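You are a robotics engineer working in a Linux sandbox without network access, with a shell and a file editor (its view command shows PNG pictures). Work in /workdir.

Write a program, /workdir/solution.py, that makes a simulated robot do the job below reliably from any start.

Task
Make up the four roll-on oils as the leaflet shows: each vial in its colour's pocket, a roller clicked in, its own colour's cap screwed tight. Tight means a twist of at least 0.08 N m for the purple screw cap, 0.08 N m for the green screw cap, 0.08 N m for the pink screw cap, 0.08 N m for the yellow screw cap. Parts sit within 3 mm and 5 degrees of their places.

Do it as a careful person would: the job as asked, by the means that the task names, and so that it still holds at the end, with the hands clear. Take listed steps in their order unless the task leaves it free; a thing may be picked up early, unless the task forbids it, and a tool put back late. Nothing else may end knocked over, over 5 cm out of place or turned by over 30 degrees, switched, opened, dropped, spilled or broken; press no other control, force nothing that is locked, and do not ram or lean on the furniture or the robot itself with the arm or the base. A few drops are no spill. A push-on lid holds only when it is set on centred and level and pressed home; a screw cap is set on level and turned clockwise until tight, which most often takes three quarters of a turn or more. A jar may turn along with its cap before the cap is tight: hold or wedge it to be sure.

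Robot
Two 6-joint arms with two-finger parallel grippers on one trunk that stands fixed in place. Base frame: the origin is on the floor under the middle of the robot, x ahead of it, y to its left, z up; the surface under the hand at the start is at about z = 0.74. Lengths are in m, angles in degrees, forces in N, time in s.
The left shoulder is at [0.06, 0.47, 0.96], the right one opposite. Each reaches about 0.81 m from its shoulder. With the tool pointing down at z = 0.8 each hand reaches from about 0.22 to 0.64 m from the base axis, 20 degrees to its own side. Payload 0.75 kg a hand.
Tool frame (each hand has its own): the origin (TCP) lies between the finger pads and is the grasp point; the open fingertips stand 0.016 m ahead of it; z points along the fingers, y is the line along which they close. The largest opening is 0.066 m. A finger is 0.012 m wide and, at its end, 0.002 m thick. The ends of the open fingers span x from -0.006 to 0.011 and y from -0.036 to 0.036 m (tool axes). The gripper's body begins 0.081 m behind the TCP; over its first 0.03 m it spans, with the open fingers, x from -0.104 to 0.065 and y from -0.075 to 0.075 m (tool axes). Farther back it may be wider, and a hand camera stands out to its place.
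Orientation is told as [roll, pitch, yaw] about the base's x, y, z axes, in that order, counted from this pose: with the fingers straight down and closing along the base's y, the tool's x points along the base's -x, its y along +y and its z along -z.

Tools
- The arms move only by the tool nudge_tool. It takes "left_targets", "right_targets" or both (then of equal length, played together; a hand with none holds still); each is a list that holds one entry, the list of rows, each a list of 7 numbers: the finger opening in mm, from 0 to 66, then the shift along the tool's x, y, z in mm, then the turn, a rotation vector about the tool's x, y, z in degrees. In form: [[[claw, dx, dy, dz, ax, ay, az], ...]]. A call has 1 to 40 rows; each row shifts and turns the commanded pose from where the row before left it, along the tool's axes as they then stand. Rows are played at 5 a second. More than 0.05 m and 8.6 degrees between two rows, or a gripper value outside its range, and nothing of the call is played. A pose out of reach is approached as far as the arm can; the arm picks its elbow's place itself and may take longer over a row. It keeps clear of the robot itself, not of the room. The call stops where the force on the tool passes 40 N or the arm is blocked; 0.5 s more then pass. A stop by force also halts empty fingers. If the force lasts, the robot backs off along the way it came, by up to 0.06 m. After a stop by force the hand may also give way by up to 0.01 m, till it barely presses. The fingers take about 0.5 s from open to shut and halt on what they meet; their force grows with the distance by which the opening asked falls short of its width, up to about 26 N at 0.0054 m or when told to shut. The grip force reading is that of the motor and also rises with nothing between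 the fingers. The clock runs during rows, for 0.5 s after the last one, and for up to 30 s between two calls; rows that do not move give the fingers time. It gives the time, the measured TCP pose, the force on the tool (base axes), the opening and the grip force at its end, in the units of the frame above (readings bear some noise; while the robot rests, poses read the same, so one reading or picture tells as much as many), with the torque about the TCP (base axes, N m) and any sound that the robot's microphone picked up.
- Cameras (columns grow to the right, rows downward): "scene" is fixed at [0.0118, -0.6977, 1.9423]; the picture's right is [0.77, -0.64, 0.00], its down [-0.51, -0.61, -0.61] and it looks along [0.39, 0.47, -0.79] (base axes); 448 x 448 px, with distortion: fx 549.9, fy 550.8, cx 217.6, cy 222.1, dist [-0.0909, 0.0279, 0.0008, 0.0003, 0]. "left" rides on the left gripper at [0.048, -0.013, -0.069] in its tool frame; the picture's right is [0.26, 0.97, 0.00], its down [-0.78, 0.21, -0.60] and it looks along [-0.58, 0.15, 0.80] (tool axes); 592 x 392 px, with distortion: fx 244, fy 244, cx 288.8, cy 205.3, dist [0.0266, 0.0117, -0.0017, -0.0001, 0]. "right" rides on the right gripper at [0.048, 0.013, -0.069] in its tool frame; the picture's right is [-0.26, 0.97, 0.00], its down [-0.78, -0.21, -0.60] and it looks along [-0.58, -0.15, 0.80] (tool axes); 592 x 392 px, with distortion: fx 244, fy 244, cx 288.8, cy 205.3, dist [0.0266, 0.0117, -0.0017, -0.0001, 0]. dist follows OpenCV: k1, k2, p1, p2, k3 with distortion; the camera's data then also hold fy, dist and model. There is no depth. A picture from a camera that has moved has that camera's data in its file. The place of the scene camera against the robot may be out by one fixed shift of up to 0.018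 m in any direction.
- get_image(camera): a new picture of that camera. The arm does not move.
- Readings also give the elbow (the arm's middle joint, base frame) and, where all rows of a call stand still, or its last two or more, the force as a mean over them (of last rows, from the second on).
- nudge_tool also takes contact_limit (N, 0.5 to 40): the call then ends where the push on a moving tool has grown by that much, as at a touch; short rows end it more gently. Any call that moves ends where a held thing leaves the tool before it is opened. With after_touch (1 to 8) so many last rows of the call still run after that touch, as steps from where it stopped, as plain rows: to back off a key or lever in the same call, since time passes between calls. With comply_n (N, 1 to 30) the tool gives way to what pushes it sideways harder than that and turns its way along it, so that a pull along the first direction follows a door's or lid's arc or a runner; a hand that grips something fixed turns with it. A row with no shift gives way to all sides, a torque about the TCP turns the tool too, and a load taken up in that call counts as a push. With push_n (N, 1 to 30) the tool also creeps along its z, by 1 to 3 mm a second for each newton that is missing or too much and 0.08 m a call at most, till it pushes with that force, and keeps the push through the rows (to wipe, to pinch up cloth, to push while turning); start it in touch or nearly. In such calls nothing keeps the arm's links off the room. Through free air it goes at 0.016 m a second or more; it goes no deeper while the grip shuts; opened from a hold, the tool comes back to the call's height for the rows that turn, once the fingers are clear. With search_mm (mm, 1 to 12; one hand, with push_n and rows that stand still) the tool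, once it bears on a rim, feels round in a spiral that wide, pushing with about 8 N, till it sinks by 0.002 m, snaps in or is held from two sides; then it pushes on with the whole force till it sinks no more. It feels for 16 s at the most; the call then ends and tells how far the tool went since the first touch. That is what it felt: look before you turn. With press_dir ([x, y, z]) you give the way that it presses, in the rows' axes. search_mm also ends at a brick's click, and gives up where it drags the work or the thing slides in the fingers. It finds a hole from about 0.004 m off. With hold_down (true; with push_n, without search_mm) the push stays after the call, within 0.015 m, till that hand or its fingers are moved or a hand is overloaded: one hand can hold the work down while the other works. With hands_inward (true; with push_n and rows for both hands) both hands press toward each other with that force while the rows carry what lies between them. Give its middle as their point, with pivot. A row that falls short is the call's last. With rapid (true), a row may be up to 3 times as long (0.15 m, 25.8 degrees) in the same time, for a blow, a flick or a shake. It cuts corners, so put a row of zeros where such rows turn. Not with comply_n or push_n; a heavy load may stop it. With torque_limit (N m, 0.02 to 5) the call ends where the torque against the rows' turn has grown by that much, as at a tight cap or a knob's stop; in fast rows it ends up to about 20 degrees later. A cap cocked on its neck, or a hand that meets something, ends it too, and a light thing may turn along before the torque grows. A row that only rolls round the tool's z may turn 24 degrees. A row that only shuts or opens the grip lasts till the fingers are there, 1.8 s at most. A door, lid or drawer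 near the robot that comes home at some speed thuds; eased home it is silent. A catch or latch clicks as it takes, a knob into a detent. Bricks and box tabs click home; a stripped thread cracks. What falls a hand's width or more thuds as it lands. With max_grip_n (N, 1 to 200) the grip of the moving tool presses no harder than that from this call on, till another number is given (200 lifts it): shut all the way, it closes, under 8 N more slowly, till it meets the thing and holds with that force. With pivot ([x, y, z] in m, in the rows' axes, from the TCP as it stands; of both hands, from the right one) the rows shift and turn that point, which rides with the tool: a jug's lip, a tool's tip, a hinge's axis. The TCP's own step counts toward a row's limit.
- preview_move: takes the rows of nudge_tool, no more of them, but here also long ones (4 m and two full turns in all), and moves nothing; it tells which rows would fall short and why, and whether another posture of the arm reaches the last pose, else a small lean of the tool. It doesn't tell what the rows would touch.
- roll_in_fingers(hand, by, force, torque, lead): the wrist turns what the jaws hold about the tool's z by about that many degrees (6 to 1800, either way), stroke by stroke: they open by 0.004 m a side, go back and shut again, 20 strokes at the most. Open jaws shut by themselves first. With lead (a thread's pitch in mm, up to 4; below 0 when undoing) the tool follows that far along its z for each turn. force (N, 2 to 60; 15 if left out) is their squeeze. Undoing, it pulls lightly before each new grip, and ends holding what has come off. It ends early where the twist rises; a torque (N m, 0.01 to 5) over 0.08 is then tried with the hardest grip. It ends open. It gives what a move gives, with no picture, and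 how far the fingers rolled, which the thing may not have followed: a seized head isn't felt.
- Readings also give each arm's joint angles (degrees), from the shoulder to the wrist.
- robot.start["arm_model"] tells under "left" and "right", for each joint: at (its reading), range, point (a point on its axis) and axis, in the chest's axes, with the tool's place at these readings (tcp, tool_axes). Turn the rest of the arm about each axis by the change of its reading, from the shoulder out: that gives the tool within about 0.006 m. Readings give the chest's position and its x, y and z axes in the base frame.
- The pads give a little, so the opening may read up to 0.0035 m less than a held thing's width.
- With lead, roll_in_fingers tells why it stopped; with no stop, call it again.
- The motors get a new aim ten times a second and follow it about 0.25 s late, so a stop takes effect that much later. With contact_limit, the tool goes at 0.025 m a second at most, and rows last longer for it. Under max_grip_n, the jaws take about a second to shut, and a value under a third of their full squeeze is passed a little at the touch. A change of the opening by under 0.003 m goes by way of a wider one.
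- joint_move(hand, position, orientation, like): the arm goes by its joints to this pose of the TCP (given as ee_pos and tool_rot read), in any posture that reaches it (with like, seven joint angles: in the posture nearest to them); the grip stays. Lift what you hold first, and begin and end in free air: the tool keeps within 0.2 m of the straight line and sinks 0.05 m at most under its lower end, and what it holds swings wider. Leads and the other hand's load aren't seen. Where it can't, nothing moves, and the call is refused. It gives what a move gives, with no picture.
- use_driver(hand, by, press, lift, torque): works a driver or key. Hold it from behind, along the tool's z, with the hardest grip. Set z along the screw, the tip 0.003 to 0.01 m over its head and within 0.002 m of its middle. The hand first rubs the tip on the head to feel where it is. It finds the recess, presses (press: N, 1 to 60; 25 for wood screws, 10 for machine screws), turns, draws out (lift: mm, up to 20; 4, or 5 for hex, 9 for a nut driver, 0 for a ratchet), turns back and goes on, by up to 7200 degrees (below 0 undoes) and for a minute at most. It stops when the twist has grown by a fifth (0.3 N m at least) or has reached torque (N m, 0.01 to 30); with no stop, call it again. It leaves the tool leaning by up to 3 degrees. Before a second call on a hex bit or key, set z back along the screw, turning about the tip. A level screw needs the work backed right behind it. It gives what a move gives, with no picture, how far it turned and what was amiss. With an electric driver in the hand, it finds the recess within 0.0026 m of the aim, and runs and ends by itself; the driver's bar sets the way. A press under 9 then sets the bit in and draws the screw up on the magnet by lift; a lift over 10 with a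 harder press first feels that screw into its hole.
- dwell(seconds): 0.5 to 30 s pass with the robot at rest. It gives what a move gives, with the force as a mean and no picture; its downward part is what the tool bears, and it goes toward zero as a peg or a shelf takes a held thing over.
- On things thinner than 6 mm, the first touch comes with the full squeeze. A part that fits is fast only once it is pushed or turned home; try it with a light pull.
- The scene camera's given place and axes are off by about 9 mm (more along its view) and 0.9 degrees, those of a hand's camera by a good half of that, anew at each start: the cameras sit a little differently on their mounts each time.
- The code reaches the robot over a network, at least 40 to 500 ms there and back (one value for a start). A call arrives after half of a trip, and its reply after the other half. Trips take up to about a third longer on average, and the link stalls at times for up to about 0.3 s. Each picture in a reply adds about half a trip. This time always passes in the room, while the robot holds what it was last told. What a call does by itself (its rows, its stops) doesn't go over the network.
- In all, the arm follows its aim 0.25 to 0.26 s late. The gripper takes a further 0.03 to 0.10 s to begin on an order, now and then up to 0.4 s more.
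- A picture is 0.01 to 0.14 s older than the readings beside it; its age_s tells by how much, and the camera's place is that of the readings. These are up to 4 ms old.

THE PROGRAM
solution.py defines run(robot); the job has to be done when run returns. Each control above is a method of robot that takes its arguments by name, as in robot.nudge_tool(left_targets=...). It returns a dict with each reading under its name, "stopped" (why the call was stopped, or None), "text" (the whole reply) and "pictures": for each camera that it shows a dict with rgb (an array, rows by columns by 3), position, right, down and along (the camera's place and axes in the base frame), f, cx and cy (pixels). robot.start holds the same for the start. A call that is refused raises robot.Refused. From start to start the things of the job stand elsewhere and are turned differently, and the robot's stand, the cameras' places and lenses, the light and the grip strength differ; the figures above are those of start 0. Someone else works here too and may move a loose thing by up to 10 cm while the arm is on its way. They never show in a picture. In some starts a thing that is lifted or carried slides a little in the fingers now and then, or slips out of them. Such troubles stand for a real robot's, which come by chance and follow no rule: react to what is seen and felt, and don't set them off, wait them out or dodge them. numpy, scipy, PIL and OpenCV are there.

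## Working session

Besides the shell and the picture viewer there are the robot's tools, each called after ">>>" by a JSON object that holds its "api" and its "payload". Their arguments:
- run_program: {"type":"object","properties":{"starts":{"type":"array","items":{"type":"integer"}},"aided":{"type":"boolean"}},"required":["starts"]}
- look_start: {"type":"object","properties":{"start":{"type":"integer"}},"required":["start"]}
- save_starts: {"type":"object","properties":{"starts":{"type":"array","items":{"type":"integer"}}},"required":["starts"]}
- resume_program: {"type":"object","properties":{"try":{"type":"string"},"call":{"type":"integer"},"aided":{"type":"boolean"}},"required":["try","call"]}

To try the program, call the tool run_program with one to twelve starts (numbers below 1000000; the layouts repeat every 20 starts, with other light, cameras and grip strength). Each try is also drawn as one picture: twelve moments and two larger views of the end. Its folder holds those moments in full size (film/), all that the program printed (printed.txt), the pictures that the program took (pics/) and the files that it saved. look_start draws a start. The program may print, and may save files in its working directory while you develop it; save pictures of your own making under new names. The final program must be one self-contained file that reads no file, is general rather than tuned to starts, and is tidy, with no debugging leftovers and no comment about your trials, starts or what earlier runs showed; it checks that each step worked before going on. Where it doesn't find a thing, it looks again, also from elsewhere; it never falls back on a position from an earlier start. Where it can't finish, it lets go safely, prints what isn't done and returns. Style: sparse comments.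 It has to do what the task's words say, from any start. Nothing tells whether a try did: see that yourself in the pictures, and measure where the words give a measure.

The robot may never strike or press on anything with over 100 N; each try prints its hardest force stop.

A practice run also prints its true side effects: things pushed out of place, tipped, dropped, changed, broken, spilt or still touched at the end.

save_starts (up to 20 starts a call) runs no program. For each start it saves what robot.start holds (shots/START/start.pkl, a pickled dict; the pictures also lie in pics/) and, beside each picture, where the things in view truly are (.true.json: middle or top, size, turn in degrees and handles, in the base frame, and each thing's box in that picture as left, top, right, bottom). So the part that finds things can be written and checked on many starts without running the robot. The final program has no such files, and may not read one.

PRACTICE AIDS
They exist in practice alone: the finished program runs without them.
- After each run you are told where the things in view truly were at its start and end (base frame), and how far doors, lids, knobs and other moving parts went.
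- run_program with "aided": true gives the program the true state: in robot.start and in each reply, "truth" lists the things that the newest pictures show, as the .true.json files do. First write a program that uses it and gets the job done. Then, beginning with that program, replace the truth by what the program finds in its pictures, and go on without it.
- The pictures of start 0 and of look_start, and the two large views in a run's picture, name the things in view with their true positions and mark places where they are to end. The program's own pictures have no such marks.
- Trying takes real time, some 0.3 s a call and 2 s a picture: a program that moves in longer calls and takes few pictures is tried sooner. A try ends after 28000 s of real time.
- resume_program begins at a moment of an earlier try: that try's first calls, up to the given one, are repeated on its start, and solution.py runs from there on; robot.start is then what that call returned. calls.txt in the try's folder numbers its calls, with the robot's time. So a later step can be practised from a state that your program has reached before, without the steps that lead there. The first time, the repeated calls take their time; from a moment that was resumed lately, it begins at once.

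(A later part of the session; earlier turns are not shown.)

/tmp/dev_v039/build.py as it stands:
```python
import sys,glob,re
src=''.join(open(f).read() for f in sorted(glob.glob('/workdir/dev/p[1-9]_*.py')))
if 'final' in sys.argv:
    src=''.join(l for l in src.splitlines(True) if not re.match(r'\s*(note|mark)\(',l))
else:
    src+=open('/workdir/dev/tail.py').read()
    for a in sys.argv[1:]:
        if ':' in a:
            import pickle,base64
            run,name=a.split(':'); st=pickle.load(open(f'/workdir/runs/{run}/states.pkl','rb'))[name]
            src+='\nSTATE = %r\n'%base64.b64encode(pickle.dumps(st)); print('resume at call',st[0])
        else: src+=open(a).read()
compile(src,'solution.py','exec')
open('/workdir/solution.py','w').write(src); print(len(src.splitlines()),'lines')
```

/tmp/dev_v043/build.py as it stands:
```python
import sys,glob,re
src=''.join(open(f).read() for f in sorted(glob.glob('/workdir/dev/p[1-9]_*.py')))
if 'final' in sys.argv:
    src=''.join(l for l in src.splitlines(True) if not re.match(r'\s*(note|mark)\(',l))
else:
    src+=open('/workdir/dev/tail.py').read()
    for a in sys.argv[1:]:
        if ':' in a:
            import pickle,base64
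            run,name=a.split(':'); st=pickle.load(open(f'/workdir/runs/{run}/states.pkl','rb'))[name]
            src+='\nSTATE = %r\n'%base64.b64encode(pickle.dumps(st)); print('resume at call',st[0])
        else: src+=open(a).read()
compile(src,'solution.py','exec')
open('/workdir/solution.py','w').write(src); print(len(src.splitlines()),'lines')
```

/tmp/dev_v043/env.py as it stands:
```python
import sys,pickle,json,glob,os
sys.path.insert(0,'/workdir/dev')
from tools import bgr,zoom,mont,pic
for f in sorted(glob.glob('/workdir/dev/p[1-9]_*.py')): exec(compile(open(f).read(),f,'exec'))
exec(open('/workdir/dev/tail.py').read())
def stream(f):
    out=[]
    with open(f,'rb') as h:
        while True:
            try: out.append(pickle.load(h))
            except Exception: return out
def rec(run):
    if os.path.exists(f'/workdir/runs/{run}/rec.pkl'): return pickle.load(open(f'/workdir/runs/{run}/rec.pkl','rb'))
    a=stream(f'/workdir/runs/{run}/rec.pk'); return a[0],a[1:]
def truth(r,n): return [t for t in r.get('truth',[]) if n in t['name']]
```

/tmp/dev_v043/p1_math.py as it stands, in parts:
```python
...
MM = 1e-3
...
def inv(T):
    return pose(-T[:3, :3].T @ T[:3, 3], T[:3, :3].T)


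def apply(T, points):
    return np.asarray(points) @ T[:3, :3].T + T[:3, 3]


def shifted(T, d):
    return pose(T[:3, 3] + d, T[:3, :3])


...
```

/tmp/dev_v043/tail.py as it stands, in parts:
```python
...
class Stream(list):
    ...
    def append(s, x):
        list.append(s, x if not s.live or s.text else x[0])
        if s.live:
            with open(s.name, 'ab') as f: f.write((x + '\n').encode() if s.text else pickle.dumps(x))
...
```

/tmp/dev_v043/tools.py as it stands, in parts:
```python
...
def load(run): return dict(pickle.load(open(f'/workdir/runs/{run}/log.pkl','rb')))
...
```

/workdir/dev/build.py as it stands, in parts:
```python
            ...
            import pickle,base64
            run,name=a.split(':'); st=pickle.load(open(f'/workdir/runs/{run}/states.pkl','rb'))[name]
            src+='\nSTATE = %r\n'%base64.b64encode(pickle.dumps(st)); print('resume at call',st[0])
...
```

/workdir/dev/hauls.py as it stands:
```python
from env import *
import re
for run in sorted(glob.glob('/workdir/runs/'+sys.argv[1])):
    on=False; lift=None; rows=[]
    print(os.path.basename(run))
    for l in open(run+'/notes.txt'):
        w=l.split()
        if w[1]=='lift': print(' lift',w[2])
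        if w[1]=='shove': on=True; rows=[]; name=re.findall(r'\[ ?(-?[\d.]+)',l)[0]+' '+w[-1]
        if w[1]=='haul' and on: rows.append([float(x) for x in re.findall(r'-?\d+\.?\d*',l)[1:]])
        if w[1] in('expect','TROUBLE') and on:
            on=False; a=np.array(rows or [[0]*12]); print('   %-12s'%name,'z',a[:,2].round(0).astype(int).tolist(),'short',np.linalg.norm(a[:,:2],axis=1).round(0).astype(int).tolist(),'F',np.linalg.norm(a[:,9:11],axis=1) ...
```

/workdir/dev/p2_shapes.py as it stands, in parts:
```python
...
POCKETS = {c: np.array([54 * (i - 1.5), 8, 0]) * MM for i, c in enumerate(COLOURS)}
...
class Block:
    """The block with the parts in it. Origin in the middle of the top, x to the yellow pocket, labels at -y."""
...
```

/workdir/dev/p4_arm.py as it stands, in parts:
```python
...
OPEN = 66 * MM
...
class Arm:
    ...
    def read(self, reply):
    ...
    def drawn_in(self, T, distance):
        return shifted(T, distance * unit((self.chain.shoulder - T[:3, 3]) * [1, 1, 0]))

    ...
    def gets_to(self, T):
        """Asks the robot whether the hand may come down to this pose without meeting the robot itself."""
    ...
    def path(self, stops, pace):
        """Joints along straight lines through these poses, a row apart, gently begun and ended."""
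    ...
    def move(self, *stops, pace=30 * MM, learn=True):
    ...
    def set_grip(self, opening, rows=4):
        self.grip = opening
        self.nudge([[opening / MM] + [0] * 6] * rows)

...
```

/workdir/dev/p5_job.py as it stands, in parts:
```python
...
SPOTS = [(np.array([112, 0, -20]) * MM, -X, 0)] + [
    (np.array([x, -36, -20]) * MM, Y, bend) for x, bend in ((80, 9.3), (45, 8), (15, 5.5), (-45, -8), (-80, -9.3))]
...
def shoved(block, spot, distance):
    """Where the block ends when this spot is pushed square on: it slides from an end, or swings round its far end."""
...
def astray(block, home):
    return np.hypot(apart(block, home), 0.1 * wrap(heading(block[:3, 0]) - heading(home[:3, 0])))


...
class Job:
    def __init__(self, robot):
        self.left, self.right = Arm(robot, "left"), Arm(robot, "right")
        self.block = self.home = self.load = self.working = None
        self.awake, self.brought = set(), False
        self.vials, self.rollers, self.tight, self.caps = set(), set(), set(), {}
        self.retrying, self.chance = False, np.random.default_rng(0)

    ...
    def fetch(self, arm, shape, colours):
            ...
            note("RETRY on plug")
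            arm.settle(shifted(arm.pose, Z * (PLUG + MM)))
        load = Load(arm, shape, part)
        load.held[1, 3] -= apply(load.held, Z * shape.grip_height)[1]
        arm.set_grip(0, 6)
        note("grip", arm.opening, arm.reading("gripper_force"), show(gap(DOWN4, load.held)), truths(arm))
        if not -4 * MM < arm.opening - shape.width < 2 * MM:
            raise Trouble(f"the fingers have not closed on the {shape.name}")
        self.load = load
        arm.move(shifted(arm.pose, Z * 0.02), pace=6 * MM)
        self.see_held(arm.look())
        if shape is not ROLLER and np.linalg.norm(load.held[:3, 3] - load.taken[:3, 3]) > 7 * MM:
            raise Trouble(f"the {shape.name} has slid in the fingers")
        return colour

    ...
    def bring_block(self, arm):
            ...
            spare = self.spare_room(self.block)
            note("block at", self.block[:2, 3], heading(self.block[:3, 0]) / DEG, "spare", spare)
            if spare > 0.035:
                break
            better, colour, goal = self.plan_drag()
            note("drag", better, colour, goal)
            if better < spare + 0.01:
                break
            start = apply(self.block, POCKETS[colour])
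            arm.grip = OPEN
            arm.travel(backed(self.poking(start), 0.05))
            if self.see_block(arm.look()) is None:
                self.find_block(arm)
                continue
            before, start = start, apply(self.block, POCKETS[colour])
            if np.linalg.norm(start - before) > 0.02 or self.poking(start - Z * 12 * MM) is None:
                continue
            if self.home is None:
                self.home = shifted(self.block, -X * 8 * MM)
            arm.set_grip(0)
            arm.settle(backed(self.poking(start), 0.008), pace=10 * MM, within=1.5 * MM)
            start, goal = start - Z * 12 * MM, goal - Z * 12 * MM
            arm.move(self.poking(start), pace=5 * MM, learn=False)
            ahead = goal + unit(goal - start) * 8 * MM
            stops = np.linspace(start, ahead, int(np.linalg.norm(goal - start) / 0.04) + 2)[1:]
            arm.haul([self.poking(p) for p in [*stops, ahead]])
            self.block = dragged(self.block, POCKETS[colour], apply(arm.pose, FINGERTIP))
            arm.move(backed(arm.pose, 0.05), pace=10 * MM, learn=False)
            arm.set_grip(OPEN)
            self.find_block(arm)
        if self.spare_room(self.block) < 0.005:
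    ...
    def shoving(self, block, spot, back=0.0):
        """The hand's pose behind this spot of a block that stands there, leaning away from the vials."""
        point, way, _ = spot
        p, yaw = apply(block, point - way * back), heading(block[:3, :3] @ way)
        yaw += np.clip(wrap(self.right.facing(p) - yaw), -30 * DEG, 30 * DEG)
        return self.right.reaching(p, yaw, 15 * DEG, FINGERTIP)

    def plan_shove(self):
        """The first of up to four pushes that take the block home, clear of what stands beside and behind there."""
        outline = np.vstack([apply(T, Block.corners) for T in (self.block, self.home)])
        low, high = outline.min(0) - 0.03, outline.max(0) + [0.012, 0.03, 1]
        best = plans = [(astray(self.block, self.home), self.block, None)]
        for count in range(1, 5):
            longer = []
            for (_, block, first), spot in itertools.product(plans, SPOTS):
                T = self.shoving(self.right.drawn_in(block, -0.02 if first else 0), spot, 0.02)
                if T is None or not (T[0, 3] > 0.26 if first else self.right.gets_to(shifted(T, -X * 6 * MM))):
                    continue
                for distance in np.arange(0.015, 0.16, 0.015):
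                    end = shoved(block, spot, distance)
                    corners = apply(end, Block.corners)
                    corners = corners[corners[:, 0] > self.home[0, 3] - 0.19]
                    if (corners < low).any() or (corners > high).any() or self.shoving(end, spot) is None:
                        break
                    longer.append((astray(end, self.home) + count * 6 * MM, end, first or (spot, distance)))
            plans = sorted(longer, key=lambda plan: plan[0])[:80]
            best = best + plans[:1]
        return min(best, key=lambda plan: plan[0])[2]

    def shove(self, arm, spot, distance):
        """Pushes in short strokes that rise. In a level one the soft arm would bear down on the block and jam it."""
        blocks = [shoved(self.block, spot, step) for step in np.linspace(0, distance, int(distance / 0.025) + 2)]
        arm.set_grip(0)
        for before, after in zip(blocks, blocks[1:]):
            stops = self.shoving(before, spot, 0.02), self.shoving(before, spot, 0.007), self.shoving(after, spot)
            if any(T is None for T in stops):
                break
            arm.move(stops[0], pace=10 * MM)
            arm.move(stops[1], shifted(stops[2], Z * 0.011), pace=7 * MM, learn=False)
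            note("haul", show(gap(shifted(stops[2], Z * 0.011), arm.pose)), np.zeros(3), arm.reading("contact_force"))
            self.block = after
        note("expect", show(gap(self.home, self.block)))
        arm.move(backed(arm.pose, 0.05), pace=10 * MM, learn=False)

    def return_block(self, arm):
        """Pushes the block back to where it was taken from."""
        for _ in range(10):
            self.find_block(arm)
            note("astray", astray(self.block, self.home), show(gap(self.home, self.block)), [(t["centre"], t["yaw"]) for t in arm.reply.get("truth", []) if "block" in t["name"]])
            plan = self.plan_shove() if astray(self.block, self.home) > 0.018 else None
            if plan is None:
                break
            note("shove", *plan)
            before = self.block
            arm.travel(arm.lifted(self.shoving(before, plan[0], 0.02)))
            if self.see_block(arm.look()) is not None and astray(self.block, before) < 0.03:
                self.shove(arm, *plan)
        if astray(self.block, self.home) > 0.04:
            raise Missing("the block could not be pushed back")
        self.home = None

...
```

```bash
cd /workdir/dev && grep -n "corners" p2_shapes.py | head; python3 - <<'E'
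s=open('p5_job.py').read()
old=s[s.index('    def plan_shove(self):'):s.index('    def shove(self, arm')]
new='''    def room(self, block):
        """How far a block that stands there is from each place where a part stood on its board."""
        beside = abs(apply(inv(block), np.array(self.places))) - Block.corners.max(0)
        return np.linalg.norm(np.maximum(beside[:, :2], 0), axis=1)

    def plan_shove(self):
        """The first of up to four pushes that take the block home, clear of the boards and of what stands behind."""
        needed = np.minimum(np.minimum(self.room(self.block), self.room(self.home)) - 0.012, 0.09)
        farthest = max(apply(T, Block.corners)[:, 0].max() for T in (self.block, self.home)) + 0.012
        best = plans = [(astray(self.block, self.home), self.block, None)]
        for count in range(1, 5):
            longer = []
            for (_, block, first), spot in itertools.product(plans, SPOTS):
                T = self.shoving(self.right.drawn_in(block, -0.02 if first else 0), spot, 0.02)
                if T is None or min(np.linalg.norm(p[:2] - T[:2, 3]) for p in self.places) < 0.075:
                    continue
                if not (T[0, 3] > 0.26 if first else self.right.gets_to(shifted(T, -X * 6 * MM))):
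                    continue
                for distance in np.arange(0.015, 0.16, 0.015):
                    end = shoved(block, spot, distance)
                    free = (self.room(end) >= needed).all() and apply(end, Block.corners)[:, 0].max() < farthest
                    if not free or self.shoving(end, spot) is None:
                        break
                    longer.append((astray(end, self.home) + count * 6 * MM, end, first or (spot, distance)))
            plans = sorted(longer, key=lambda plan: plan[0])[:80]
            best = best + plans[:1]
        return min(best, key=lambda plan: plan[0])[2]

'''
s=s.replace(old,new)
s=s.replace('''        self.awake, self.brought = set(), False
''','''        self.awake, self.brought, self.places = set(), False, []
''')
s=s.replace('''        self.load = load
        arm.move(shifted(arm.pose, Z * 0.02), pace=6 * MM)
''','''        self.load = load
        self.places.append(part[:3, 3])
        arm.move(shifted(arm.pose, Z * 0.02), pace=6 * MM)
''')
s=s.replace('''            if self.home is None:
                self.home = shifted(self.block, -X * 8 * MM)
            arm.set_grip(0)
''','''            arm.set_grip(0)
''')
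s=s.replace('''                break
            start = apply(self.block, POCKETS[colour])
            arm.grip = OPEN
''','''                break
            if self.home is None:
                self.home = self.block
            start = apply(self.block, POCKETS[colour])
            arm.grip = OPEN
''')
open('p5_job.py','w').write(s)
E
cat > tr3.py <<'E'
from env import *
import re
for run in sorted(glob.glob('/workdir/runs/'+sys.argv[1])):
    L=open(run+'/notes.txt').read()
    S,R=rec(os.path.basename(run)); B=[t for r in [S]+[x[2] for x in R] for t in r.get('truth',[]) if 'block' in t['name']]
    st=pickle.load(open(run+'/states.pkl','rb'))
    m=re.findall(r'block at \[\s*(\S+)\s+(\S+)\s*\] (\S+)',L)[0]
    a=re.findall(r'astray \S+ \[\s*(\S+)\s+(\S+)\s+\S+\s+\S+\s+\S+\s+(\S+)\s*\]',L)[-1]
    print(os.path.basename(run),m,B[0]['centre'],B[0]['yaw'],'last seen gap',a,'true gap',np.round(1000*np.subtract(B[-1]['centre'],B[0]['centre'])[:2]))
E
python3 tr3.py '052_*'; time python3 m2.py 60
```

```text
35:    """A circle, or with half a square of that half width with corners of that radius (mm)."""
62:        corners = self.flat(hull)
63:        sides = unit(np.roll(corners, -1, 0) - corners)
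64:        d = self.flat(points)[:, None] - corners
91:    corners = np.array([[x, y, 0] for x in (-112, 112) for y in (-36, 36)]) * MM
180:        near, far, root, back = finger_corners(opening, side)[:4]
186:def finger_corners(opening, side):
187:    corners = np.array([[8.79, 0.27, 15.3], [-1.2, -0.11, 14.23], [-20.92, 5.49, -40], [14.5, 15.3, -15],
189:    return (corners + Y * opening / 2) * [1, side, 1]
052_start200 ('0.59', '-0.03', '-111.9') [0.577, -0.021, 0.754] -112.0 last seen gap ('8.37', '-4.97', '3.54') true gap [-1. -2.]
052_start201 ('0.59', '-0.07', '-66.3') [0.589, -0.055, 0.754] -64.0 last seen gap ('-0.42', '6.47', '0.54') true gap [-8.  8.]
052_start202 ('0.55', '-0.01', '-69.06') [0.548, -0.01, 0.754] -68.0 last seen gap ('4.39', '3.06', '1.87') true gap [-3.  4.]
052_start203 ('0.59', '-0.02', '-86.51') [0.585, -0.022, 0.754] -86.0 last seen gap ('-12.5', '2.27', '6.4') true gap [-20.   3.]
052_start204 ('0.63', '-0.11', '-91.51') [0.615, -0.093, 0.754] -89.0 last seen gap ('-4.58', '16.19', '-3.66') true gap [-11.  16.]
052_start205 ('0.55', '-0.05', '-67.9') [0.544, -0.045, 0.754] -67.0 last seen gap ('8.09', '-4.77', '-4.85') true gap [ 4. -5.]
052_start206 ('0.6', '-0.04', '-91.83') [0.601, -0.034, 0.754] -95.0 last seen gap ('-4.3', '8.37', '-2.68') true gap [-18.  12.]
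052_start207 ('0.59', '-0.06', '-89.02') [0.598, -0.066, 0.754] -88.0 last seen gap ('-1.69', '17.96', '-12.79') true gap [ 21. -74.]
052_start208 ('0.57', '-0.05', '-81.2') [0.572, -0.056, 0.754] -82.0 last seen gap ('23.9', '-8.5', '-14.53') true gap [15. -6.]
052_start209 ('0.55', '-0.09', '-79.11') [0.553, -0.09, 0.754] -80.0 last seen gap ('-0.14', '2.74', '6.92') true gap [-9.  2.]
052_start210 ('0.54', '-0.09', '-98.82') [0.543, -0.093, 0.754] -100.0 last seen gap ('-1.15', '6.91', '-2.59') true gap [-6.  8.]
052_start211 ('0.59', '-0.03', '-77.52') [0.596, -0.031, 0.754] -78.0 last seen gap ('-4.54', '-1.4', '3.34') true gap [-67.   3.]
astray [11. 21. 28. 39.] pushes 4.416666666666667 8
room [19. 23. 31. 50.] xmax 0.6854535415702065
39 (0.562, -0.074, -84) 3:105 0:120 4:15 3:120 1:45 0:30 miss [ 28.  -2. -16.] room [60. 71.] xmax 0.637 6s
31 (0.557, -0.039, -93) 2:75 0:105 3:135 1:15 1:15 0:60 miss [28. -2.  8.] room [53. 70.] xmax 0.622 5s
27 (0.59, -0.123, -87) 3:90 2:135 5:135 1:45 miss [ 5. 27. -0.] room [ 34. 109.] xmax 0.629 5s
26 (0.543, -0.093, -100) 3:75 0:105 3:105 miss [  2. -19. -10.] room [36. 93.] xmax 0.609 4s
8 (0.59, -0.123, -87) 3:135 1:105 4:105 2:45 miss [ 3.  3. -4.] room [ 19. 134.] xmax 0.622 5s
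21 (0.601, -0.034, -95) 2:105 0:150 1:30 1:120 4:75 3:30 miss [-9. 19. -2.] room [122.  22.] xmax 0.634 12s
13 (0.614, -0.112, -106) 3:150 5:105 0:120 0:15 1:15 1:15 0:15 1:45 miss [-1.  4. -7.] room [ 23. 125.] xmax 0.683 7s
17 (0.614, -0.112, -106) 2:150 1:105 4:135 miss [-15.   1.  -4.] room [ 24. 128.] xmax 0.663 5s
real	3m33.354s
user	6m40.328s
sys	0m0.177s
```

```bash
cd /workdir/dev && sed -i 's/^                self.home = self.block$/                self.home = shifted(self.block, -X * 8 * MM)/' p5_job.py && sed -i 's/"""Pushes the block back to where it was taken from."""/"""Pushes the block back to where it stood at first."""/' p5_job.py && grep -n "self.home" p5_job.py && time python3 m2.py 40 moved; cd .. && python3 dev/build.py
```

```text
66:        self.block = self.home = self.load = self.working = None
411:            if self.home is None:
412:                self.home = shifted(self.block, -X * 8 * MM)
451:        needed = np.minimum(np.minimum(self.room(self.block), self.room(self.home)) - 0.012, 0.09)
452:        farthest = max(apply(T, Block.corners)[:, 0].max() for T in (self.block, self.home)) + 0.012
453:        best = plans = [(astray(self.block, self.home), self.block, None)]
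467:                    longer.append((astray(end, self.home) + count * 6 * MM, end, first or (spot, distance)))
484:        note("expect", show(gap(self.home, self.block)))
491:            note("astray", astray(self.block, self.home), show(gap(self.home, self.block)), [(t["centre"], t["yaw"]) for t in arm.reply.get("truth", []) if "block" in t["name"]])
492:            plan = self.plan_shove() if astray(self.block, self.home) > 0.018 else None
500:        if astray(self.block, self.home) > 0.04:
502:        self.home = None
659:                 (self.right, self.return_block, self.home is not None))
701:        if self.home is not None:
astray [12. 23. 42. 55.] pushes 4.0 5
room [-4.  5.  8. 35.] xmax 0.7019326469927009
55 (0.548, -0.01, -68) 3:150 0:90 0:15 1:60 miss [ 40. -13. -20.] room [36. 99.] xmax 0.592 3s
45 (0.601, -0.034, -95) 2:150 0:30 3:135 5:90 miss [ 9. 38. 13.] room [27. 95.] xmax 0.637 6s
30 (0.589, -0.055, -64) 3:105 0:135 3:75 1:120 miss [ 15.  10. -14.] room [ 58. 103.] xmax 0.689 10s
26 (0.548, -0.01, -68) 2:150 0:75 1:150 miss [18. -7. -9.] room [ 52. 100.] xmax 0.604 7s
14 (0.543, -0.093, -100) 2:150 0:15 3:45 miss [ -7. -10.  -4.] room [ -4. 147.] xmax 0.497 2s
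14 (0.562, -0.074, -84) 3:75 0:135 0:30 1:150 4:15 miss [-4. 11.  5.] room [138.   5.] xmax 0.599 5s
13 (0.553, -0.09, -80) 2:105 2:135 4:120 1:75 miss [ -6. -10.   3.] room [  5. 135.] xmax 0.638 5s
14 (0.559, -0.044, -107) 2:75 0:135 3:105 4:45 0:60 miss [-3.  3.  7.] room [117.   8.] xmax 0.642 13s
1625 lines
real	2m18.366s
user	4m9.820s
sys	0m0.229s
```

>>> {"api": "run_program", "payload": {"starts": [207,211,212,213,214,215,216,217,218,219,222,186], "aided": true}}

```text
start 207: the program ran to its end; ended at 1298 s after 729 calls; force stops 0; side effects: none; picture: runs/053_start207/film.png
truly, at the start (base frame, m): slate filling block middle [0.598, -0.066, 0.754], turned -88.0 degrees; lavender oil vial middle [0.63, 0.215, 0.784], turned -81.0 degrees; mint oil vial middle [0.537, 0.292, 0.784], turned -81.0 degrees; rose oil vial middle [0.616, 0.304, 0.784], turned -81.0 degrees; lemon oil vial middle [0.551, 0.203, 0.784], turned -81.0 degrees; roller ball middle [0.617, -0.33, 0.764], turned -104.0 degrees; purple screw cap middle [0.514, -0.408, 0.763], turned -104.0 degrees; roller ball middle [0.604, -0.378, 0.764], turned -104.0 degrees; green screw cap middle [0.54, -0.307, 0.763], turned -104.0 degrees; roller ball middle [0.592, -0.427, 0.764], turned -104.0 degrees; pink screw cap middle [0.501, -0.458, 0.763], turned -104.0 degrees; roller ball middle [0.579, -0.475, 0.764], turned -104.0 degrees; yellow screw cap middle [0.527, -0.357, 0.763], turned -104.0 degrees; roller board middle [0.55, -0.39, 0.751], turned -104.0 degrees
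truly, at the end (base frame, m): slate filling block middle [0.588, -0.066, 0.754], turned -88.0 degrees; lavender oil vial middle [0.592, 0.015, 0.788], turned -88.0 degrees; mint oil vial middle [0.594, -0.039, 0.788], turned -88.0 degrees; rose oil vial middle [0.596, -0.092, 0.788], turned -88.0 degrees; lemon oil vial middle [0.598, -0.146, 0.788], turned -88.0 degrees; roller ball middle [0.598, -0.146, 0.827], turned 3.0 degrees; purple screw cap middle [0.592, 0.015, 0.828], turned 1.0 degrees; roller ball middle [0.596, -0.092, 0.827], turned 4.0 degrees; green screw cap middle [0.594, -0.039, 0.828], turned -8.0 degrees; roller ball middle [0.594, -0.039, 0.827], turned 6.0 degrees; pink screw cap middle [0.596, -0.092, 0.828], turned 12.0 degrees; roller ball middle [0.592, 0.015, 0.827], turned 9.0 degrees; yellow screw cap middle [0.598, -0.146, 0.828], turned 11.0 degrees; roller board middle [0.552, -0.39, 0.751], turned -104.0 degrees; oil bottle board middle [0.574, 0.252, 0.744], turned -81.0 degrees

start 211: the program ran to its end; ended at 1308 s after 718 calls; force stops 0; side effects: none; picture: runs/053_start211/film.png
truly, at the start (base frame, m): slate filling block middle [0.596, -0.031, 0.754], turned -78.0 degrees; lavender oil vial middle [0.613, 0.199, 0.784], turned -93.0 degrees; mint oil vial middle [0.538, 0.294, 0.784], turned -93.0 degrees; rose oil vial middle [0.618, 0.289, 0.784], turned -93.0 degrees; lemon oil vial middle [0.533, 0.204, 0.784], turned -93.0 degrees; roller ball middle [0.591, -0.308, 0.764], turned -82.0 degrees; purple screw cap middle [0.527, -0.419, 0.763], turned -82.0 degrees; roller ball middle [0.599, -0.357, 0.764], turned -82.0 degrees; green screw cap middle [0.512, -0.316, 0.763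], turned -82.0 degrees; roller ball middle [0.606, -0.407, 0.764], turned -82.0 degrees; pink screw cap middle [0.534, -0.471, 0.763], turned -82.0 degrees; roller ball middle [0.613, -0.456, 0.764], turned -82.0 degrees; yellow screw cap middle [0.519, -0.368, 0.763], turned -82.0 degrees; roller board middle [0.553, -0.389, 0.751], turned -82.0 degrees; oil bottle board middle [0.565, 0.247, 0.744], turned -93.0 degrees
truly, at the end (base frame, m): slate filling block middle [0.601, -0.038, 0.754], turned -86.0 degrees; lavender oil vial middle [0.603, 0.043, 0.788], turned -85.0 degrees; mint oil vial middle [0.607, -0.011, 0.788], turned -86.0 degrees; rose oil vial middle [0.611, -0.064, 0.788], turned -86.0 degrees; lemon oil vial middle [0.615, -0.118, 0.788], turned -86.0 degrees; roller ball middle [0.615, -0.118, 0.827], turned 27.0 degrees; purple screw cap middle [0.603, 0.043, 0.828], turned 38.0 degrees; roller ball middle [0.607, -0.011, 0.827], turned 27.0 degrees; green screw cap middle [0.607, -0.011, 0.828], turned 19.0 degrees; roller ball middle [0.603, 0.043, 0.827], turned 29.0 degrees; pink screw cap middle [0.611, -0.064, 0.828], turned 43.0 degrees; roller ball middle [0.611, -0.064, 0.827], turned 39.0 degrees; yellow screw cap middle [0.615, -0.118, 0.828], turned 36.0 degrees; roller board middle [0.554, -0.389, 0.751], turned -82.0 degrees; oil bottle board middle [0.565, 0.247, 0.744], turned -93.0 degrees

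start 212: the program ran to its end; ended at 1531 s after 703 calls; force stops 0; side effects: none; picture: runs/053_start212/film.png
truly, at the start (base frame, m): slate filling block middle [0.559, -0.044, 0.754], turned -107.0 degrees; lavender oil vial middle [0.625, 0.207, 0.784], turned -82.0 degrees; mint oil vial middle [0.533, 0.285, 0.784], turned -82.0 degrees; rose oil vial middle [0.612, 0.296, 0.784], turned -82.0 degrees; lemon oil vial middle [0.545, 0.196, 0.784], turned -82.0 degrees; roller ball middle [0.623, -0.315, 0.764], turned -91.0 degrees; purple screw cap middle [0.542, -0.415, 0.763], turned -91.0 degrees; roller ball middle [0.623, -0.365, 0.764], turned -91.0 degrees; green screw cap middle [0.544, -0.311, 0.763], turned -91.0 degrees; roller ball middle [0.622, -0.415, 0.764], turned -91.0 degrees; pink screw cap middle [0.541, -0.467, 0.763], turned -91.0 degrees; roller ball middle [0.621, -0.465, 0.764], turned -91.0 degrees; yellow screw cap middle [0.543, -0.363, 0.763], turned -91.0 degrees; roller board middle [0.572, -0.39, 0.751], turned -91.0 degrees; oil bottle board middle [0.569, 0.245, 0.744], turned -82.0 degrees
truly, at the end (base frame, m): slate filling block middle [0.553, -0.042, 0.754], turned -109.0 degrees; lavender oil vial middle [0.587, 0.032, 0.788], turned -109.0 degrees; mint oil vial middle [0.569, -0.019, 0.788], turned -109.0 degrees; rose oil vial middle [0.552, -0.07, 0.788], turned -109.0 degrees; lemon oil vial middle [0.534, -0.12, 0.788], turned -109.0 degrees; roller ball middle [0.534, -0.12, 0.827], turned -19.0 degrees; roller ball middle [0.552, -0.07, 0.827], turned -16.0 degrees; green screw cap middle [0.569, -0.019, 0.828], turned -23.0 degrees; pink screw cap middle [0.552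, -0.07, 0.828], turned -1.0 degrees; yellow screw cap middle [0.534, -0.12, 0.828], turned -15.0 degrees; roller board middle [0.574, -0.389, 0.751], turned -91.0 degrees; oil bottle board middle [0.569, 0.245, 0.744], turned -82.0 degrees

start 213: the program ran to its end; ended at 1276 s after 737 calls; force stops 0; side effects: none; picture: runs/053_start213/film.png
truly, at the start (base frame, m): slate filling block middle [0.562, -0.074, 0.754], turned -84.0 degrees; lavender oil vial middle [0.607, 0.193, 0.784], turned -99.0 degrees; rose oil vial middle [0.621, 0.282, 0.784], turned -99.0 degrees; lemon oil vial middle [0.528, 0.205, 0.784], turned -99.0 degrees; roller ball middle [0.606, -0.323, 0.764], turned -97.0 degrees; purple screw cap middle [0.514, -0.413, 0.763], turned -97.0 degrees; roller ball middle [0.599, -0.372, 0.764], turned -97.0 degrees; green screw cap middle [0.527, -0.31, 0.763], turned -97.0 degrees; roller ball middle [0.593, -0.422, 0.764], turned -97.0 degrees; pink screw cap middle [0.507, -0.464, 0.763], turned -97.0 degrees; roller ball middle [0.587, -0.471, 0.764], turned -97.0 degrees; yellow screw cap middle [0.52, -0.361, 0.763], turned -97.0 degrees; oil bottle board middle [0.564, 0.245, 0.744], turned -99.0 degrees; roller board middle [0.547, -0.391, 0.751], turned -97.0 degrees
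truly, at the end (base frame, m): slate filling block middle [0.552, -0.071, 0.754], turned -87.0 degrees; lavender oil vial middle [0.555, 0.01, 0.788], turned -87.0 degrees; mint oil vial middle [0.558, -0.044, 0.788], turned -87.0 degrees; rose oil vial middle [0.562, -0.097, 0.788], turned -86.0 degrees; lemon oil vial middle [0.565, -0.151, 0.788], turned -87.0 degrees; roller ball middle [0.565, -0.151, 0.827], turned 18.0 degrees; purple screw cap middle [0.555, 0.01, 0.828], turned 15.0 degrees; roller ball middle [0.562, -0.097, 0.827], turned 18.0 degrees; green screw cap middle [0.558, -0.044, 0.828], turned 7.0 degrees; roller ball middle [0.558, -0.044, 0.827], turned 21.0 degrees; pink screw cap middle [0.562, -0.097, 0.828], turned 21.0 degrees; roller ball middle [0.555, 0.01, 0.827], turned 18.0 degrees; yellow screw cap middle [0.565, -0.151, 0.828], turned 24.0 degrees; roller board middle [0.548, -0.39, 0.751], turned -97.0 degrees; oil bottle board middle [0.564, 0.245, 0.744], turned -99.0 degrees

start 214: the program ran to its end; ended at 1400 s after 732 calls; force stops 0; side effects: none; picture: runs/053_start214/film.png
truly, at the start (base frame, m): slate filling block middle [0.598, -0.068, 0.754], turned -113.0 degrees; lavender oil vial middle [0.62, 0.206, 0.784], turned -91.0 degrees; mint oil vial middle [0.541, 0.298, 0.784], turned -91.0 degrees; rose oil vial middle [0.621, 0.296, 0.784], turned -91.0 degrees; lemon oil vial middle [0.54, 0.208, 0.784], turned -91.0 degrees; roller ball middle [0.616, -0.32, 0.764], turned -87.0 degrees; purple screw cap middle [0.542, -0.426, 0.763], turned -87.0 degrees; roller ball middle [0.619, -0.37, 0.764], turned -87.0 degrees; green screw cap middle [0.536, -0.322, 0.763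], turned -87.0 degrees; roller ball middle [0.622, -0.42, 0.764], turned -87.0 degrees; pink screw cap middle [0.545, -0.478, 0.763], turned -87.0 degrees; roller ball middle [0.625, -0.47, 0.764], turned -87.0 degrees; yellow screw cap middle [0.539, -0.374, 0.763], turned -87.0 degrees; roller board middle [0.57, -0.398, 0.751], turned -87.0 degrees; oil bottle board middle [0.57, 0.252, 0.744], turned -91.0 degrees
truly, at the end (base frame, m): slate filling block middle [0.597, -0.079, 0.754], turned -118.0 degrees; lavender oil vial middle [0.642, -0.011, 0.788], turned -118.0 degrees; mint oil vial middle [0.616, -0.059, 0.788], turned -118.0 degrees; rose oil vial middle [0.591, -0.106, 0.788], turned -118.0 degrees; lemon oil vial middle [0.566, -0.153, 0.788], turned -118.0 degrees; roller ball middle [0.566, -0.153, 0.827], turned -20.0 degrees; purple screw cap middle [0.642, -0.011, 0.828], turned -15.0 degrees; roller ball middle [0.591, -0.106, 0.827], turned -18.0 degrees; green screw cap middle [0.616, -0.059, 0.828], turned -26.0 degrees; pink screw cap middle [0.591, -0.106, 0.828], turned -2.0 degrees; yellow screw cap middle [0.566, -0.153, 0.828], turned -13.0 degrees; roller board middle [0.571, -0.398, 0.751], turned -87.0 degrees; oil bottle board middle [0.57, 0.252, 0.744], turned -91.0 degrees

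start 215: the program ran to its end; ended at 1340 s after 719 calls; force stops 0; side effects: none; picture: runs/053_start215/film.png
truly, at the start (base frame, m): slate filling block middle [0.557, -0.039, 0.754], turned -93.0 degrees; lavender oil vial middle [0.616, 0.209, 0.784], turned -90.0 degrees; mint oil vial middle [0.535, 0.299, 0.784], turned -90.0 degrees; rose oil vial middle [0.615, 0.299, 0.784], turned -90.0 degrees; lemon oil vial middle [0.536, 0.209, 0.784], turned -90.0 degrees; roller ball middle [0.615, -0.31, 0.764], turned -94.0 degrees; purple screw cap middle [0.528, -0.405, 0.763], turned -94.0 degrees; roller ball middle [0.611, -0.36, 0.764], turned -94.0 degrees; green screw cap middle [0.535, -0.301, 0.763], turned -94.0 degrees; roller ball middle [0.607, -0.41, 0.764], turned -94.0 degrees; pink screw cap middle [0.524, -0.457, 0.763], turned -94.0 degrees; roller ball middle [0.604, -0.46, 0.764], turned -94.0 degrees; yellow screw cap middle [0.532, -0.353, 0.763], turned -94.0 degrees; roller board middle [0.559, -0.381, 0.751], turned -94.0 degrees
truly, at the end (base frame, m): slate filling block middle [0.547, -0.041, 0.754], turned -91.0 degrees; lavender oil vial middle [0.556, 0.039, 0.788], turned -91.0 degrees; mint oil vial middle [0.555, -0.015, 0.788], turned -91.0 degrees; rose oil vial middle [0.554, -0.068, 0.788], turned -91.0 degrees; lemon oil vial middle [0.554, -0.122, 0.788], turned -91.0 degrees; roller ball middle [0.554, -0.122, 0.827], turned 57.0 degrees; purple screw cap middle [0.556, 0.039, 0.828], turned 9.0 degrees; roller ball middle [0.554, -0.068, 0.827], turned 15.0 degrees; green screw cap middle [0.555, -0.015, 0.828], turned 2.0 degrees; roller ball middle [0.555, -0.015, 0.827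], turned 13.0 degrees; pink screw cap middle [0.554, -0.068, 0.828], turned 20.0 degrees; roller ball middle [0.556, 0.039, 0.827], turned 17.0 degrees; yellow screw cap middle [0.554, -0.122, 0.828], turned 12.0 degrees; roller board middle [0.564, -0.381, 0.751], turned -94.0 degrees; oil bottle board middle [0.566, 0.254, 0.744], turned -90.0 degrees

start 216: the program ran to its end; ended at 1340 s after 727 calls; force stops 0; side effects: none; picture: runs/053_start216/film.png
truly, at the start (base frame, m): slate filling block middle [0.59, -0.123, 0.754], turned -87.0 degrees; lavender oil vial middle [0.618, 0.192, 0.784], turned -94.0 degrees; mint oil vial middle [0.545, 0.287, 0.784], turned -94.0 degrees; rose oil vial middle [0.625, 0.282, 0.784], turned -94.0 degrees; lemon oil vial middle [0.539, 0.198, 0.784], turned -94.0 degrees; roller ball middle [0.617, -0.311, 0.764], turned -90.0 degrees; purple screw cap middle [0.538, -0.412, 0.763], turned -90.0 degrees; roller ball middle [0.617, -0.361, 0.764], turned -90.0 degrees; green screw cap middle [0.537, -0.308, 0.763], turned -90.0 degrees; roller ball middle [0.618, -0.411, 0.764], turned -90.0 degrees; pink screw cap middle [0.538, -0.464, 0.763], turned -90.0 degrees; roller ball middle [0.618, -0.461, 0.764], turned -90.0 degrees; yellow screw cap middle [0.537, -0.36, 0.763], turned -90.0 degrees; roller board middle [0.568, -0.386, 0.751], turned -90.0 degrees; oil bottle board middle [0.572, 0.24, 0.744], turned -94.0 degrees
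truly, at the end (base frame, m): slate filling block middle [0.582, -0.113, 0.754], turned -91.0 degrees; lavender oil vial middle [0.591, -0.033, 0.788], turned -91.0 degrees; mint oil vial middle [0.59, -0.087, 0.788], turned -91.0 degrees; rose oil vial middle [0.589, -0.14, 0.788], turned -91.0 degrees; lemon oil vial middle [0.587, -0.194, 0.788], turned -91.0 degrees; roller ball middle [0.587, -0.194, 0.827], turned 6.0 degrees; purple screw cap middle [0.591, -0.033, 0.828], turned 6.0 degrees; roller ball middle [0.589, -0.14, 0.827], turned 8.0 degrees; green screw cap middle [0.59, -0.087, 0.828], turned 0.0 degrees; roller ball middle [0.59, -0.087, 0.827], turned 10.0 degrees; pink screw cap middle [0.589, -0.14, 0.828], turned 21.0 degrees; roller ball middle [0.591, -0.033, 0.827], turned 13.0 degrees; yellow screw cap middle [0.587, -0.194, 0.828], turned 13.0 degrees; roller board middle [0.569, -0.386, 0.751], turned -90.0 degrees; oil bottle board middle [0.572, 0.24, 0.744], turned -94.0 degrees

start 217: the program ran to its end; ended at 1313 s after 696 calls; force stops 0; side effects: none; picture: runs/053_start217/film.png
truly, at the start (base frame, m): slate filling block middle [0.546, -0.06, 0.754], turned -87.0 degrees; lavender oil vial middle [0.613, 0.201, 0.784], turned -88.0 degrees; mint oil vial middle [0.529, 0.288, 0.784], turned -88.0 degrees; rose oil vial middle [0.609, 0.291, 0.784], turned -88.0 degrees; lemon oil vial middle [0.533, 0.198, 0.784], turned -88.0 degrees; roller ball middle [0.627, -0.314, 0.764], turned -90.0 degrees; purple screw cap middle [0.548, -0.416, 0.763], turned -90.0 degrees; roller ball middle [0.627, -0.364, 0.764], turned -90.0 degrees; green screw cap middle [0.547, -0.312, 0.763],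 turned -90.0 degrees; roller ball middle [0.628, -0.414, 0.764], turned -90.0 degrees; pink screw cap middle [0.548, -0.468, 0.763], turned -90.0 degrees; roller ball middle [0.628, -0.464, 0.764], turned -90.0 degrees; yellow screw cap middle [0.547, -0.364, 0.763], turned -90.0 degrees; roller board middle [0.577, -0.39, 0.751], turned -90.0 degrees; oil bottle board middle [0.561, 0.244, 0.744], turned -88.0 degrees
truly, at the end (base frame, m): slate filling block middle [0.535, -0.06, 0.754], turned -84.0 degrees; lavender oil vial middle [0.533, 0.021, 0.788], turned -84.0 degrees; mint oil vial middle [0.539, -0.033, 0.788], turned -84.0 degrees; rose oil vial middle [0.545, -0.086, 0.788], turned -83.0 degrees; lemon oil vial middle [0.551, -0.139, 0.788], turned -84.0 degrees; roller ball middle [0.551, -0.139, 0.827], turned 32.0 degrees; purple screw cap middle [0.533, 0.021, 0.828], turned 30.0 degrees; roller ball middle [0.545, -0.086, 0.827], turned 34.0 degrees; green screw cap middle [0.539, -0.033, 0.828], turned 28.0 degrees; roller ball middle [0.539, -0.033, 0.827], turned 32.0 degrees; pink screw cap middle [0.545, -0.086, 0.828], turned 43.0 degrees; roller ball middle [0.533, 0.021, 0.827], turned 36.0 degrees; yellow screw cap middle [0.551, -0.139, 0.828], turned 39.0 degrees; oil bottle board middle [0.561, 0.244, 0.744], turned -88.0 degrees; roller board middle [0.578, -0.389, 0.751], turned -90.0 degrees

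start 218: the program ran to its end; ended at 1330 s after 737 calls; force stops 0; side effects: none; picture: runs/053_start218/film.png
truly, at the start (base frame, m): slate filling block middle [0.575, -0.081, 0.754], turned -90.0 degrees; lavender oil vial middle [0.614, 0.196, 0.784], turned -87.0 degrees; mint oil vial middle [0.53, 0.282, 0.784], turned -87.0 degrees; rose oil vial middle [0.61, 0.286, 0.784], turned -87.0 degrees; lemon oil vial middle [0.534, 0.193, 0.784], turned -87.0 degrees; roller ball middle [0.6, -0.313, 0.764], turned -87.0 degrees; purple screw cap middle [0.526, -0.419, 0.763], turned -87.0 degrees; roller ball middle [0.603, -0.363, 0.764], turned -87.0 degrees; green screw cap middle [0.52, -0.315, 0.763], turned -87.0 degrees; roller ball middle [0.606, -0.413, 0.764], turned -87.0 degrees; pink screw cap middle [0.529, -0.471, 0.763], turned -87.0 degrees; roller ball middle [0.609, -0.463, 0.764], turned -87.0 degrees; yellow screw cap middle [0.523, -0.367, 0.763], turned -87.0 degrees; roller board middle [0.555, -0.391, 0.751], turned -87.0 degrees
truly, at the end (base frame, m): slate filling block middle [0.576, -0.081, 0.754], turned -91.0 degrees; lavender oil vial middle [0.585, -0.001, 0.788], turned -90.0 degrees; mint oil vial middle [0.584, -0.055, 0.788], turned -91.0 degrees; rose oil vial middle [0.584, -0.108, 0.788], turned -91.0 degrees; lemon oil vial middle [0.583, -0.162, 0.788], turned -91.0 degrees; roller ball middle [0.583, -0.162, 0.827], turned 21.0 degrees; purple screw cap middle [0.585, -0.001, 0.828], turned 23.0 degrees; roller ball middle [0.584, -0.108, 0.827], turned 22.0 degrees; green screw cap middle [0.584, -0.055, 0.828], turned 12.0 degrees; roller ball middle [0.585, -0.001, 0.827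], turned 23.0 degrees; pink screw cap middle [0.584, -0.108, 0.828], turned 47.0 degrees; roller ball middle [0.584, -0.055, 0.827], turned 29.0 degrees; yellow screw cap middle [0.583, -0.162, 0.828], turned 34.0 degrees; roller board middle [0.556, -0.391, 0.751], turned -86.0 degrees; oil bottle board middle [0.562, 0.239, 0.744], turned -87.0 degrees

start 219: the program ran to its end; ended at 1315 s after 726 calls; force stops 0; side effects: none; picture: runs/053_start219/film.png
truly, at the start (base frame, m): slate filling block middle [0.614, -0.112, 0.754], turned -106.0 degrees; lavender oil vial middle [0.6, 0.191, 0.784], turned -98.0 degrees; mint oil vial middle [0.532, 0.291, 0.784], turned -98.0 degrees; rose oil vial middle [0.612, 0.28, 0.784], turned -98.0 degrees; roller ball middle [0.606, -0.315, 0.764], turned -95.0 degrees; purple screw cap middle [0.517, -0.408, 0.763], turned -95.0 degrees; roller ball middle [0.601, -0.365, 0.764], turned -95.0 degrees; green screw cap middle [0.526, -0.305, 0.763], turned -95.0 degrees; roller ball middle [0.596, -0.415, 0.764], turned -95.0 degrees; pink screw cap middle [0.512, -0.46, 0.763], turned -95.0 degrees; roller ball middle [0.592, -0.465, 0.764], turned -95.0 degrees; yellow screw cap middle [0.521, -0.357, 0.763], turned -95.0 degrees; roller board middle [0.549, -0.385, 0.751], turned -95.0 degrees
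truly, at the end (base frame, m): slate filling block middle [0.597, -0.122, 0.754], turned -114.0 degrees; lavender oil vial middle [0.637, -0.051, 0.788], turned -114.0 degrees; mint oil vial middle [0.615, -0.1, 0.788], turned -114.0 degrees; rose oil vial middle [0.594, -0.149, 0.788], turned -114.0 degrees; lemon oil vial middle [0.572, -0.198, 0.788], turned -114.0 degrees; roller ball middle [0.572, -0.198, 0.827], turned -30.0 degrees; purple screw cap middle [0.637, -0.051, 0.828], turned -16.0 degrees; roller ball middle [0.594, -0.149, 0.827], turned -13.0 degrees; green screw cap middle [0.615, -0.1, 0.828], turned -24.0 degrees; roller ball middle [0.615, -0.1, 0.827], turned -11.0 degrees; roller ball middle [0.637, -0.051, 0.827], turned -8.0 degrees; yellow screw cap middle [0.572, -0.198, 0.828], turned -5.0 degrees; roller board middle [0.551, -0.385, 0.751], turned -95.0 degrees; oil bottle board middle [0.556, 0.242, 0.744], turned -98.0 degrees
the roller does not sit in the fingers as it should

start 222: the program ran to its end; ended at 1346 s after 752 calls; force stops 0; side effects: none; picture: runs/053_start222/film.png
truly, at the start (base frame, m): slate filling block middle [0.548, -0.01, 0.754], turned -68.0 degrees; lavender oil vial middle [0.615, 0.218, 0.784], turned -85.0 degrees; mint oil vial middle [0.528, 0.301, 0.784], turned -85.0 degrees; rose oil vial middle [0.608, 0.308, 0.784], turned -85.0 degrees; lemon oil vial middle [0.535, 0.212, 0.784], turned -85.0 degrees; roller ball middle [0.629, -0.316, 0.764], turned -101.0 degrees; purple screw cap middle [0.531, -0.399, 0.763], turned -101.0 degrees; roller ball middle [0.62, -0.365, 0.764], turned -101.0 degrees; green screw cap middle [0.551, -0.297, 0.763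], turned -101.0 degrees; roller ball middle [0.61, -0.414, 0.764], turned -101.0 degrees; pink screw cap middle [0.521, -0.45, 0.763], turned -101.0 degrees; roller ball middle [0.6, -0.463, 0.764], turned -101.0 degrees; yellow screw cap middle [0.541, -0.348, 0.763], turned -101.0 degrees; roller board middle [0.566, -0.38, 0.751], turned -101.0 degrees
truly, at the end (base frame, m): slate filling block middle [0.564, -0.013, 0.754], turned -77.0 degrees; lavender oil vial middle [0.553, 0.067, 0.788], turned -77.0 degrees; mint oil vial middle [0.566, 0.015, 0.788], turned -77.0 degrees; rose oil vial middle [0.578, -0.037, 0.788], turned -77.0 degrees; lemon oil vial middle [0.59, -0.089, 0.788], turned -77.0 degrees; roller ball middle [0.59, -0.089, 0.827], turned 9.0 degrees; purple screw cap middle [0.553, 0.067, 0.828], turned 10.0 degrees; roller ball middle [0.578, -0.037, 0.827], turned 10.0 degrees; green screw cap middle [0.566, 0.015, 0.828], turned -1.0 degrees; roller ball middle [0.566, 0.015, 0.827], turned 13.0 degrees; pink screw cap middle [0.578, -0.037, 0.828], turned 17.0 degrees; yellow screw cap middle [0.59, -0.089, 0.828], turned 11.0 degrees; roller board middle [0.567, -0.38, 0.751], turned -101.0 degrees; oil bottle board middle [0.562, 0.259, 0.744], turned -85.0 degrees

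start 186: the program ran to its end; ended at 1388 s after 741 calls; force stops 0; side effects: none; picture: runs/053_start186/film.png
truly, at the start (base frame, m): slate filling block middle [0.601, -0.034, 0.754], turned -95.0 degrees; lavender oil vial middle [0.617, 0.193, 0.784], turned -90.0 degrees; mint oil vial middle [0.537, 0.283, 0.784], turned -90.0 degrees; rose oil vial middle [0.617, 0.283, 0.784], turned -90.0 degrees; lemon oil vial middle [0.537, 0.193, 0.784], turned -90.0 degrees; roller ball middle [0.633, -0.322, 0.764], turned -98.0 degrees; purple screw cap middle [0.539, -0.411, 0.763], turned -98.0 degrees; roller ball middle [0.626, -0.372, 0.764], turned -98.0 degrees; green screw cap middle [0.554, -0.308, 0.763], turned -98.0 degrees; roller ball middle [0.619, -0.422, 0.764], turned -98.0 degrees; pink screw cap middle [0.532, -0.463, 0.763], turned -98.0 degrees; roller ball middle [0.612, -0.471, 0.764], turned -98.0 degrees; yellow screw cap middle [0.547, -0.36, 0.763], turned -98.0 degrees; roller board middle [0.573, -0.39, 0.751], turned -98.0 degrees; oil bottle board middle [0.567, 0.238, 0.744], turned -90.0 degrees
truly, at the end (base frame, m): slate filling block middle [0.576, -0.012, 0.754], turned -94.0 degrees; lavender oil vial middle [0.589, 0.068, 0.788], turned -94.0 degrees; mint oil vial middle [0.585, 0.014, 0.788], turned -94.0 degrees; rose oil vial middle [0.581, -0.039, 0.788], turned -94.0 degrees; lemon oil vial middle [0.577, -0.093, 0.788], turned -94.0 degrees; roller ball middle [0.577, -0.093, 0.827], turned 11.0 degrees; purple screw cap middle [0.589, 0.068, 0.828], turned 9.0 degrees; roller ball middle [0.581, -0.039, 0.827], turned 15.0 degrees; green screw cap middle [0.585, 0.014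, 0.828], turned 6.0 degrees; roller ball middle [0.585, 0.014, 0.827], turned 15.0 degrees; pink screw cap middle [0.581, -0.039, 0.828], turned 22.0 degrees; roller ball middle [0.589, 0.068, 0.827], turned 17.0 degrees; yellow screw cap middle [0.577, -0.093, 0.828], turned 16.0 degrees; roller board middle [0.575, -0.389, 0.751], turned -98.0 degrees; oil bottle board middle [0.567, 0.238, 0.744], turned -90.0 degrees
```

```bash
cd /workdir/dev && python3 ends.py '053_*' ; python3 back.py '053_*'; python3 hauls.py '053_*' | grep -o 'F \[[^]]*\]' | tr -d 'F[],' | tr ' ' '\n' | sort -n | tail -3; grep -h -A3 "TROUBLE" ../runs/053_start219/notes.txt | cut -c1-200
```

```text
start186 pu d0.7 y0 t0 r39 c40|gr d0.9 y0 t0 r39 c40|pi d1.2 y0 t0 r39 c40|ye d1.4 y0 t0 r39 c40 {'snap': 4} T 0 R 0
start207 pu d1.2 y0 t0 r39 c40|gr d1.1 y0 t0 r39 c40|pi d1.2 y0 t0 r39 c40|ye d1.1 y0 t0 r39 c40 {'snap': 4} T 0 R 0
start211 pu d0.5 y1 t0 r39 c40|gr d0.5 y0 t0 r39 c40|pi d0.4 y0 t0 r39 c40|ye d0.4 y0 t0 r39 c40 {'snap': 4} T 0 R 0
start212 pu d0.1 y0 t0 r39 c40|gr d0.4 y0 t0 r39 c40|pi d0.3 y0 t0 r39 c40|ye d1.2 y0 t0 r39 c40 {'snap': 4} T 0 R 1
start213 pu d0.8 y0 t0 r39 c40|gr d0.7 y0 t0 r39 c40|pi d0.8 y1 t0 r39 c40|ye d0.9 y0 t0 r39 c40 {'snap': 4} T 0 R 0
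start214 pu d0.3 y0 t0 r39 c40|gr d0.7 y0 t0 r39 c40|pi d0.7 y0 t0 r39 c40|ye d1.3 y0 t0 r39 c40 {'snap': 4} T 0 R 0
start215 pu d0.9 y0 t0 r39 c40|gr d1.0 y0 t0 r39 c40|pi d0.5 y0 t0 r39 c40|ye d0.4 y0 t0 r39 c40 {'snap': 4} T 0 R 0
start216 pu d0.9 y0 t0 r39 c40|gr d1.0 y0 t0 r39 c40|pi d0.5 y0 t0 r39 c40|ye d1.6 y0 t0 r39 c40 {'snap': 4} T 0 R 0
start217 pu d1.5 y0 t0 r39 c40|gr d1.3 y0 t0 r39 c40|pi d0.8 y1 t0 r39 c40|ye d0.8 y0 t0 r39 c40 {'snap': 4} T 0 R 0
start218 pu d0.9 y1 t0 r39 c40|gr d1.0 y0 t0 r39 c40|pi d0.5 y0 t0 r39 c40|ye d0.4 y0 t0 r39 c40 {'snap': 4} T 0 R 1
start219 pu d0.4 y0 t0 r39 c40|gr d0.7 y0 t0 r39 c40|pi d1.1 y0 t0 r39 c40|ye d1.4 y0 t0 r39 c40 {'snap': 4} T 1 R 0
start222 pu d0.9 y0 t0 r39 c40|gr d0.3 y0 t0 r39 c40|pi d0.5 y0 t0 r39 c40|ye d1.1 y0 t0 r39 c40 {'snap': 4} T 0 R 1
053_start186 true miss mm [-25.  22.] deg 1.0 pushes 5
053_start207 true miss mm [-10.   0.] deg 0.0 pushes 4
053_start211 true miss mm [ 5. -7.] deg -8.0 pushes 4
053_start212 true miss mm [-6.  2.] deg -2.0 pushes 4
053_start213 true miss mm [-10.   3.] deg -3.0 pushes 4
053_start214 true miss mm [ -1. -11.] deg -5.0 pushes 4
053_start215 true miss mm [-10.  -2.] deg 2.0 pushes 4
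053_start216 true miss mm [-8. 10.] deg -4.0 pushes 4
053_start217 true miss mm [-11.   0.] deg 3.0 pushes 4
053_start218 true miss mm [1. 0.] deg -1.0 pushes 4
053_start219 true miss mm [-17. -10.] deg -8.0 pushes 4
053_start222 true miss mm [16. -3.] deg -9.0 pushes 4
11
11
15
  257 TROUBLE put_roller the roller does not sit in the fingers as it should lemon oi[259, -132, 788]/-151/0 roller b[260, -127, 856]/-35/3
. 259 move right miss [-0.22 -0.44  0.02 -0.12 -0.03 -0.27] [-0.03  0.07 -0.13  0.21  0.05 -0.38] [0. 0. 0. 0. 0. 0.]
. 260 move right miss [ 0.23 -1.58  0.24 -0.03 -0.04 -0.07] [ 0.15  0.09 -0.14  0.03  0.07  0.07] [-0.01  0.02 -0.04  0.06  0.02 -0.11]
. 261 move right miss [ 0.22 -0.6   0.73  0.08  0.4  -0.09] [ 0.13 -0.18  0.56 -0.24 -0.74  0.14] [ 0.04  0.05 -0.08  0.07  0.04 -0.09]
```

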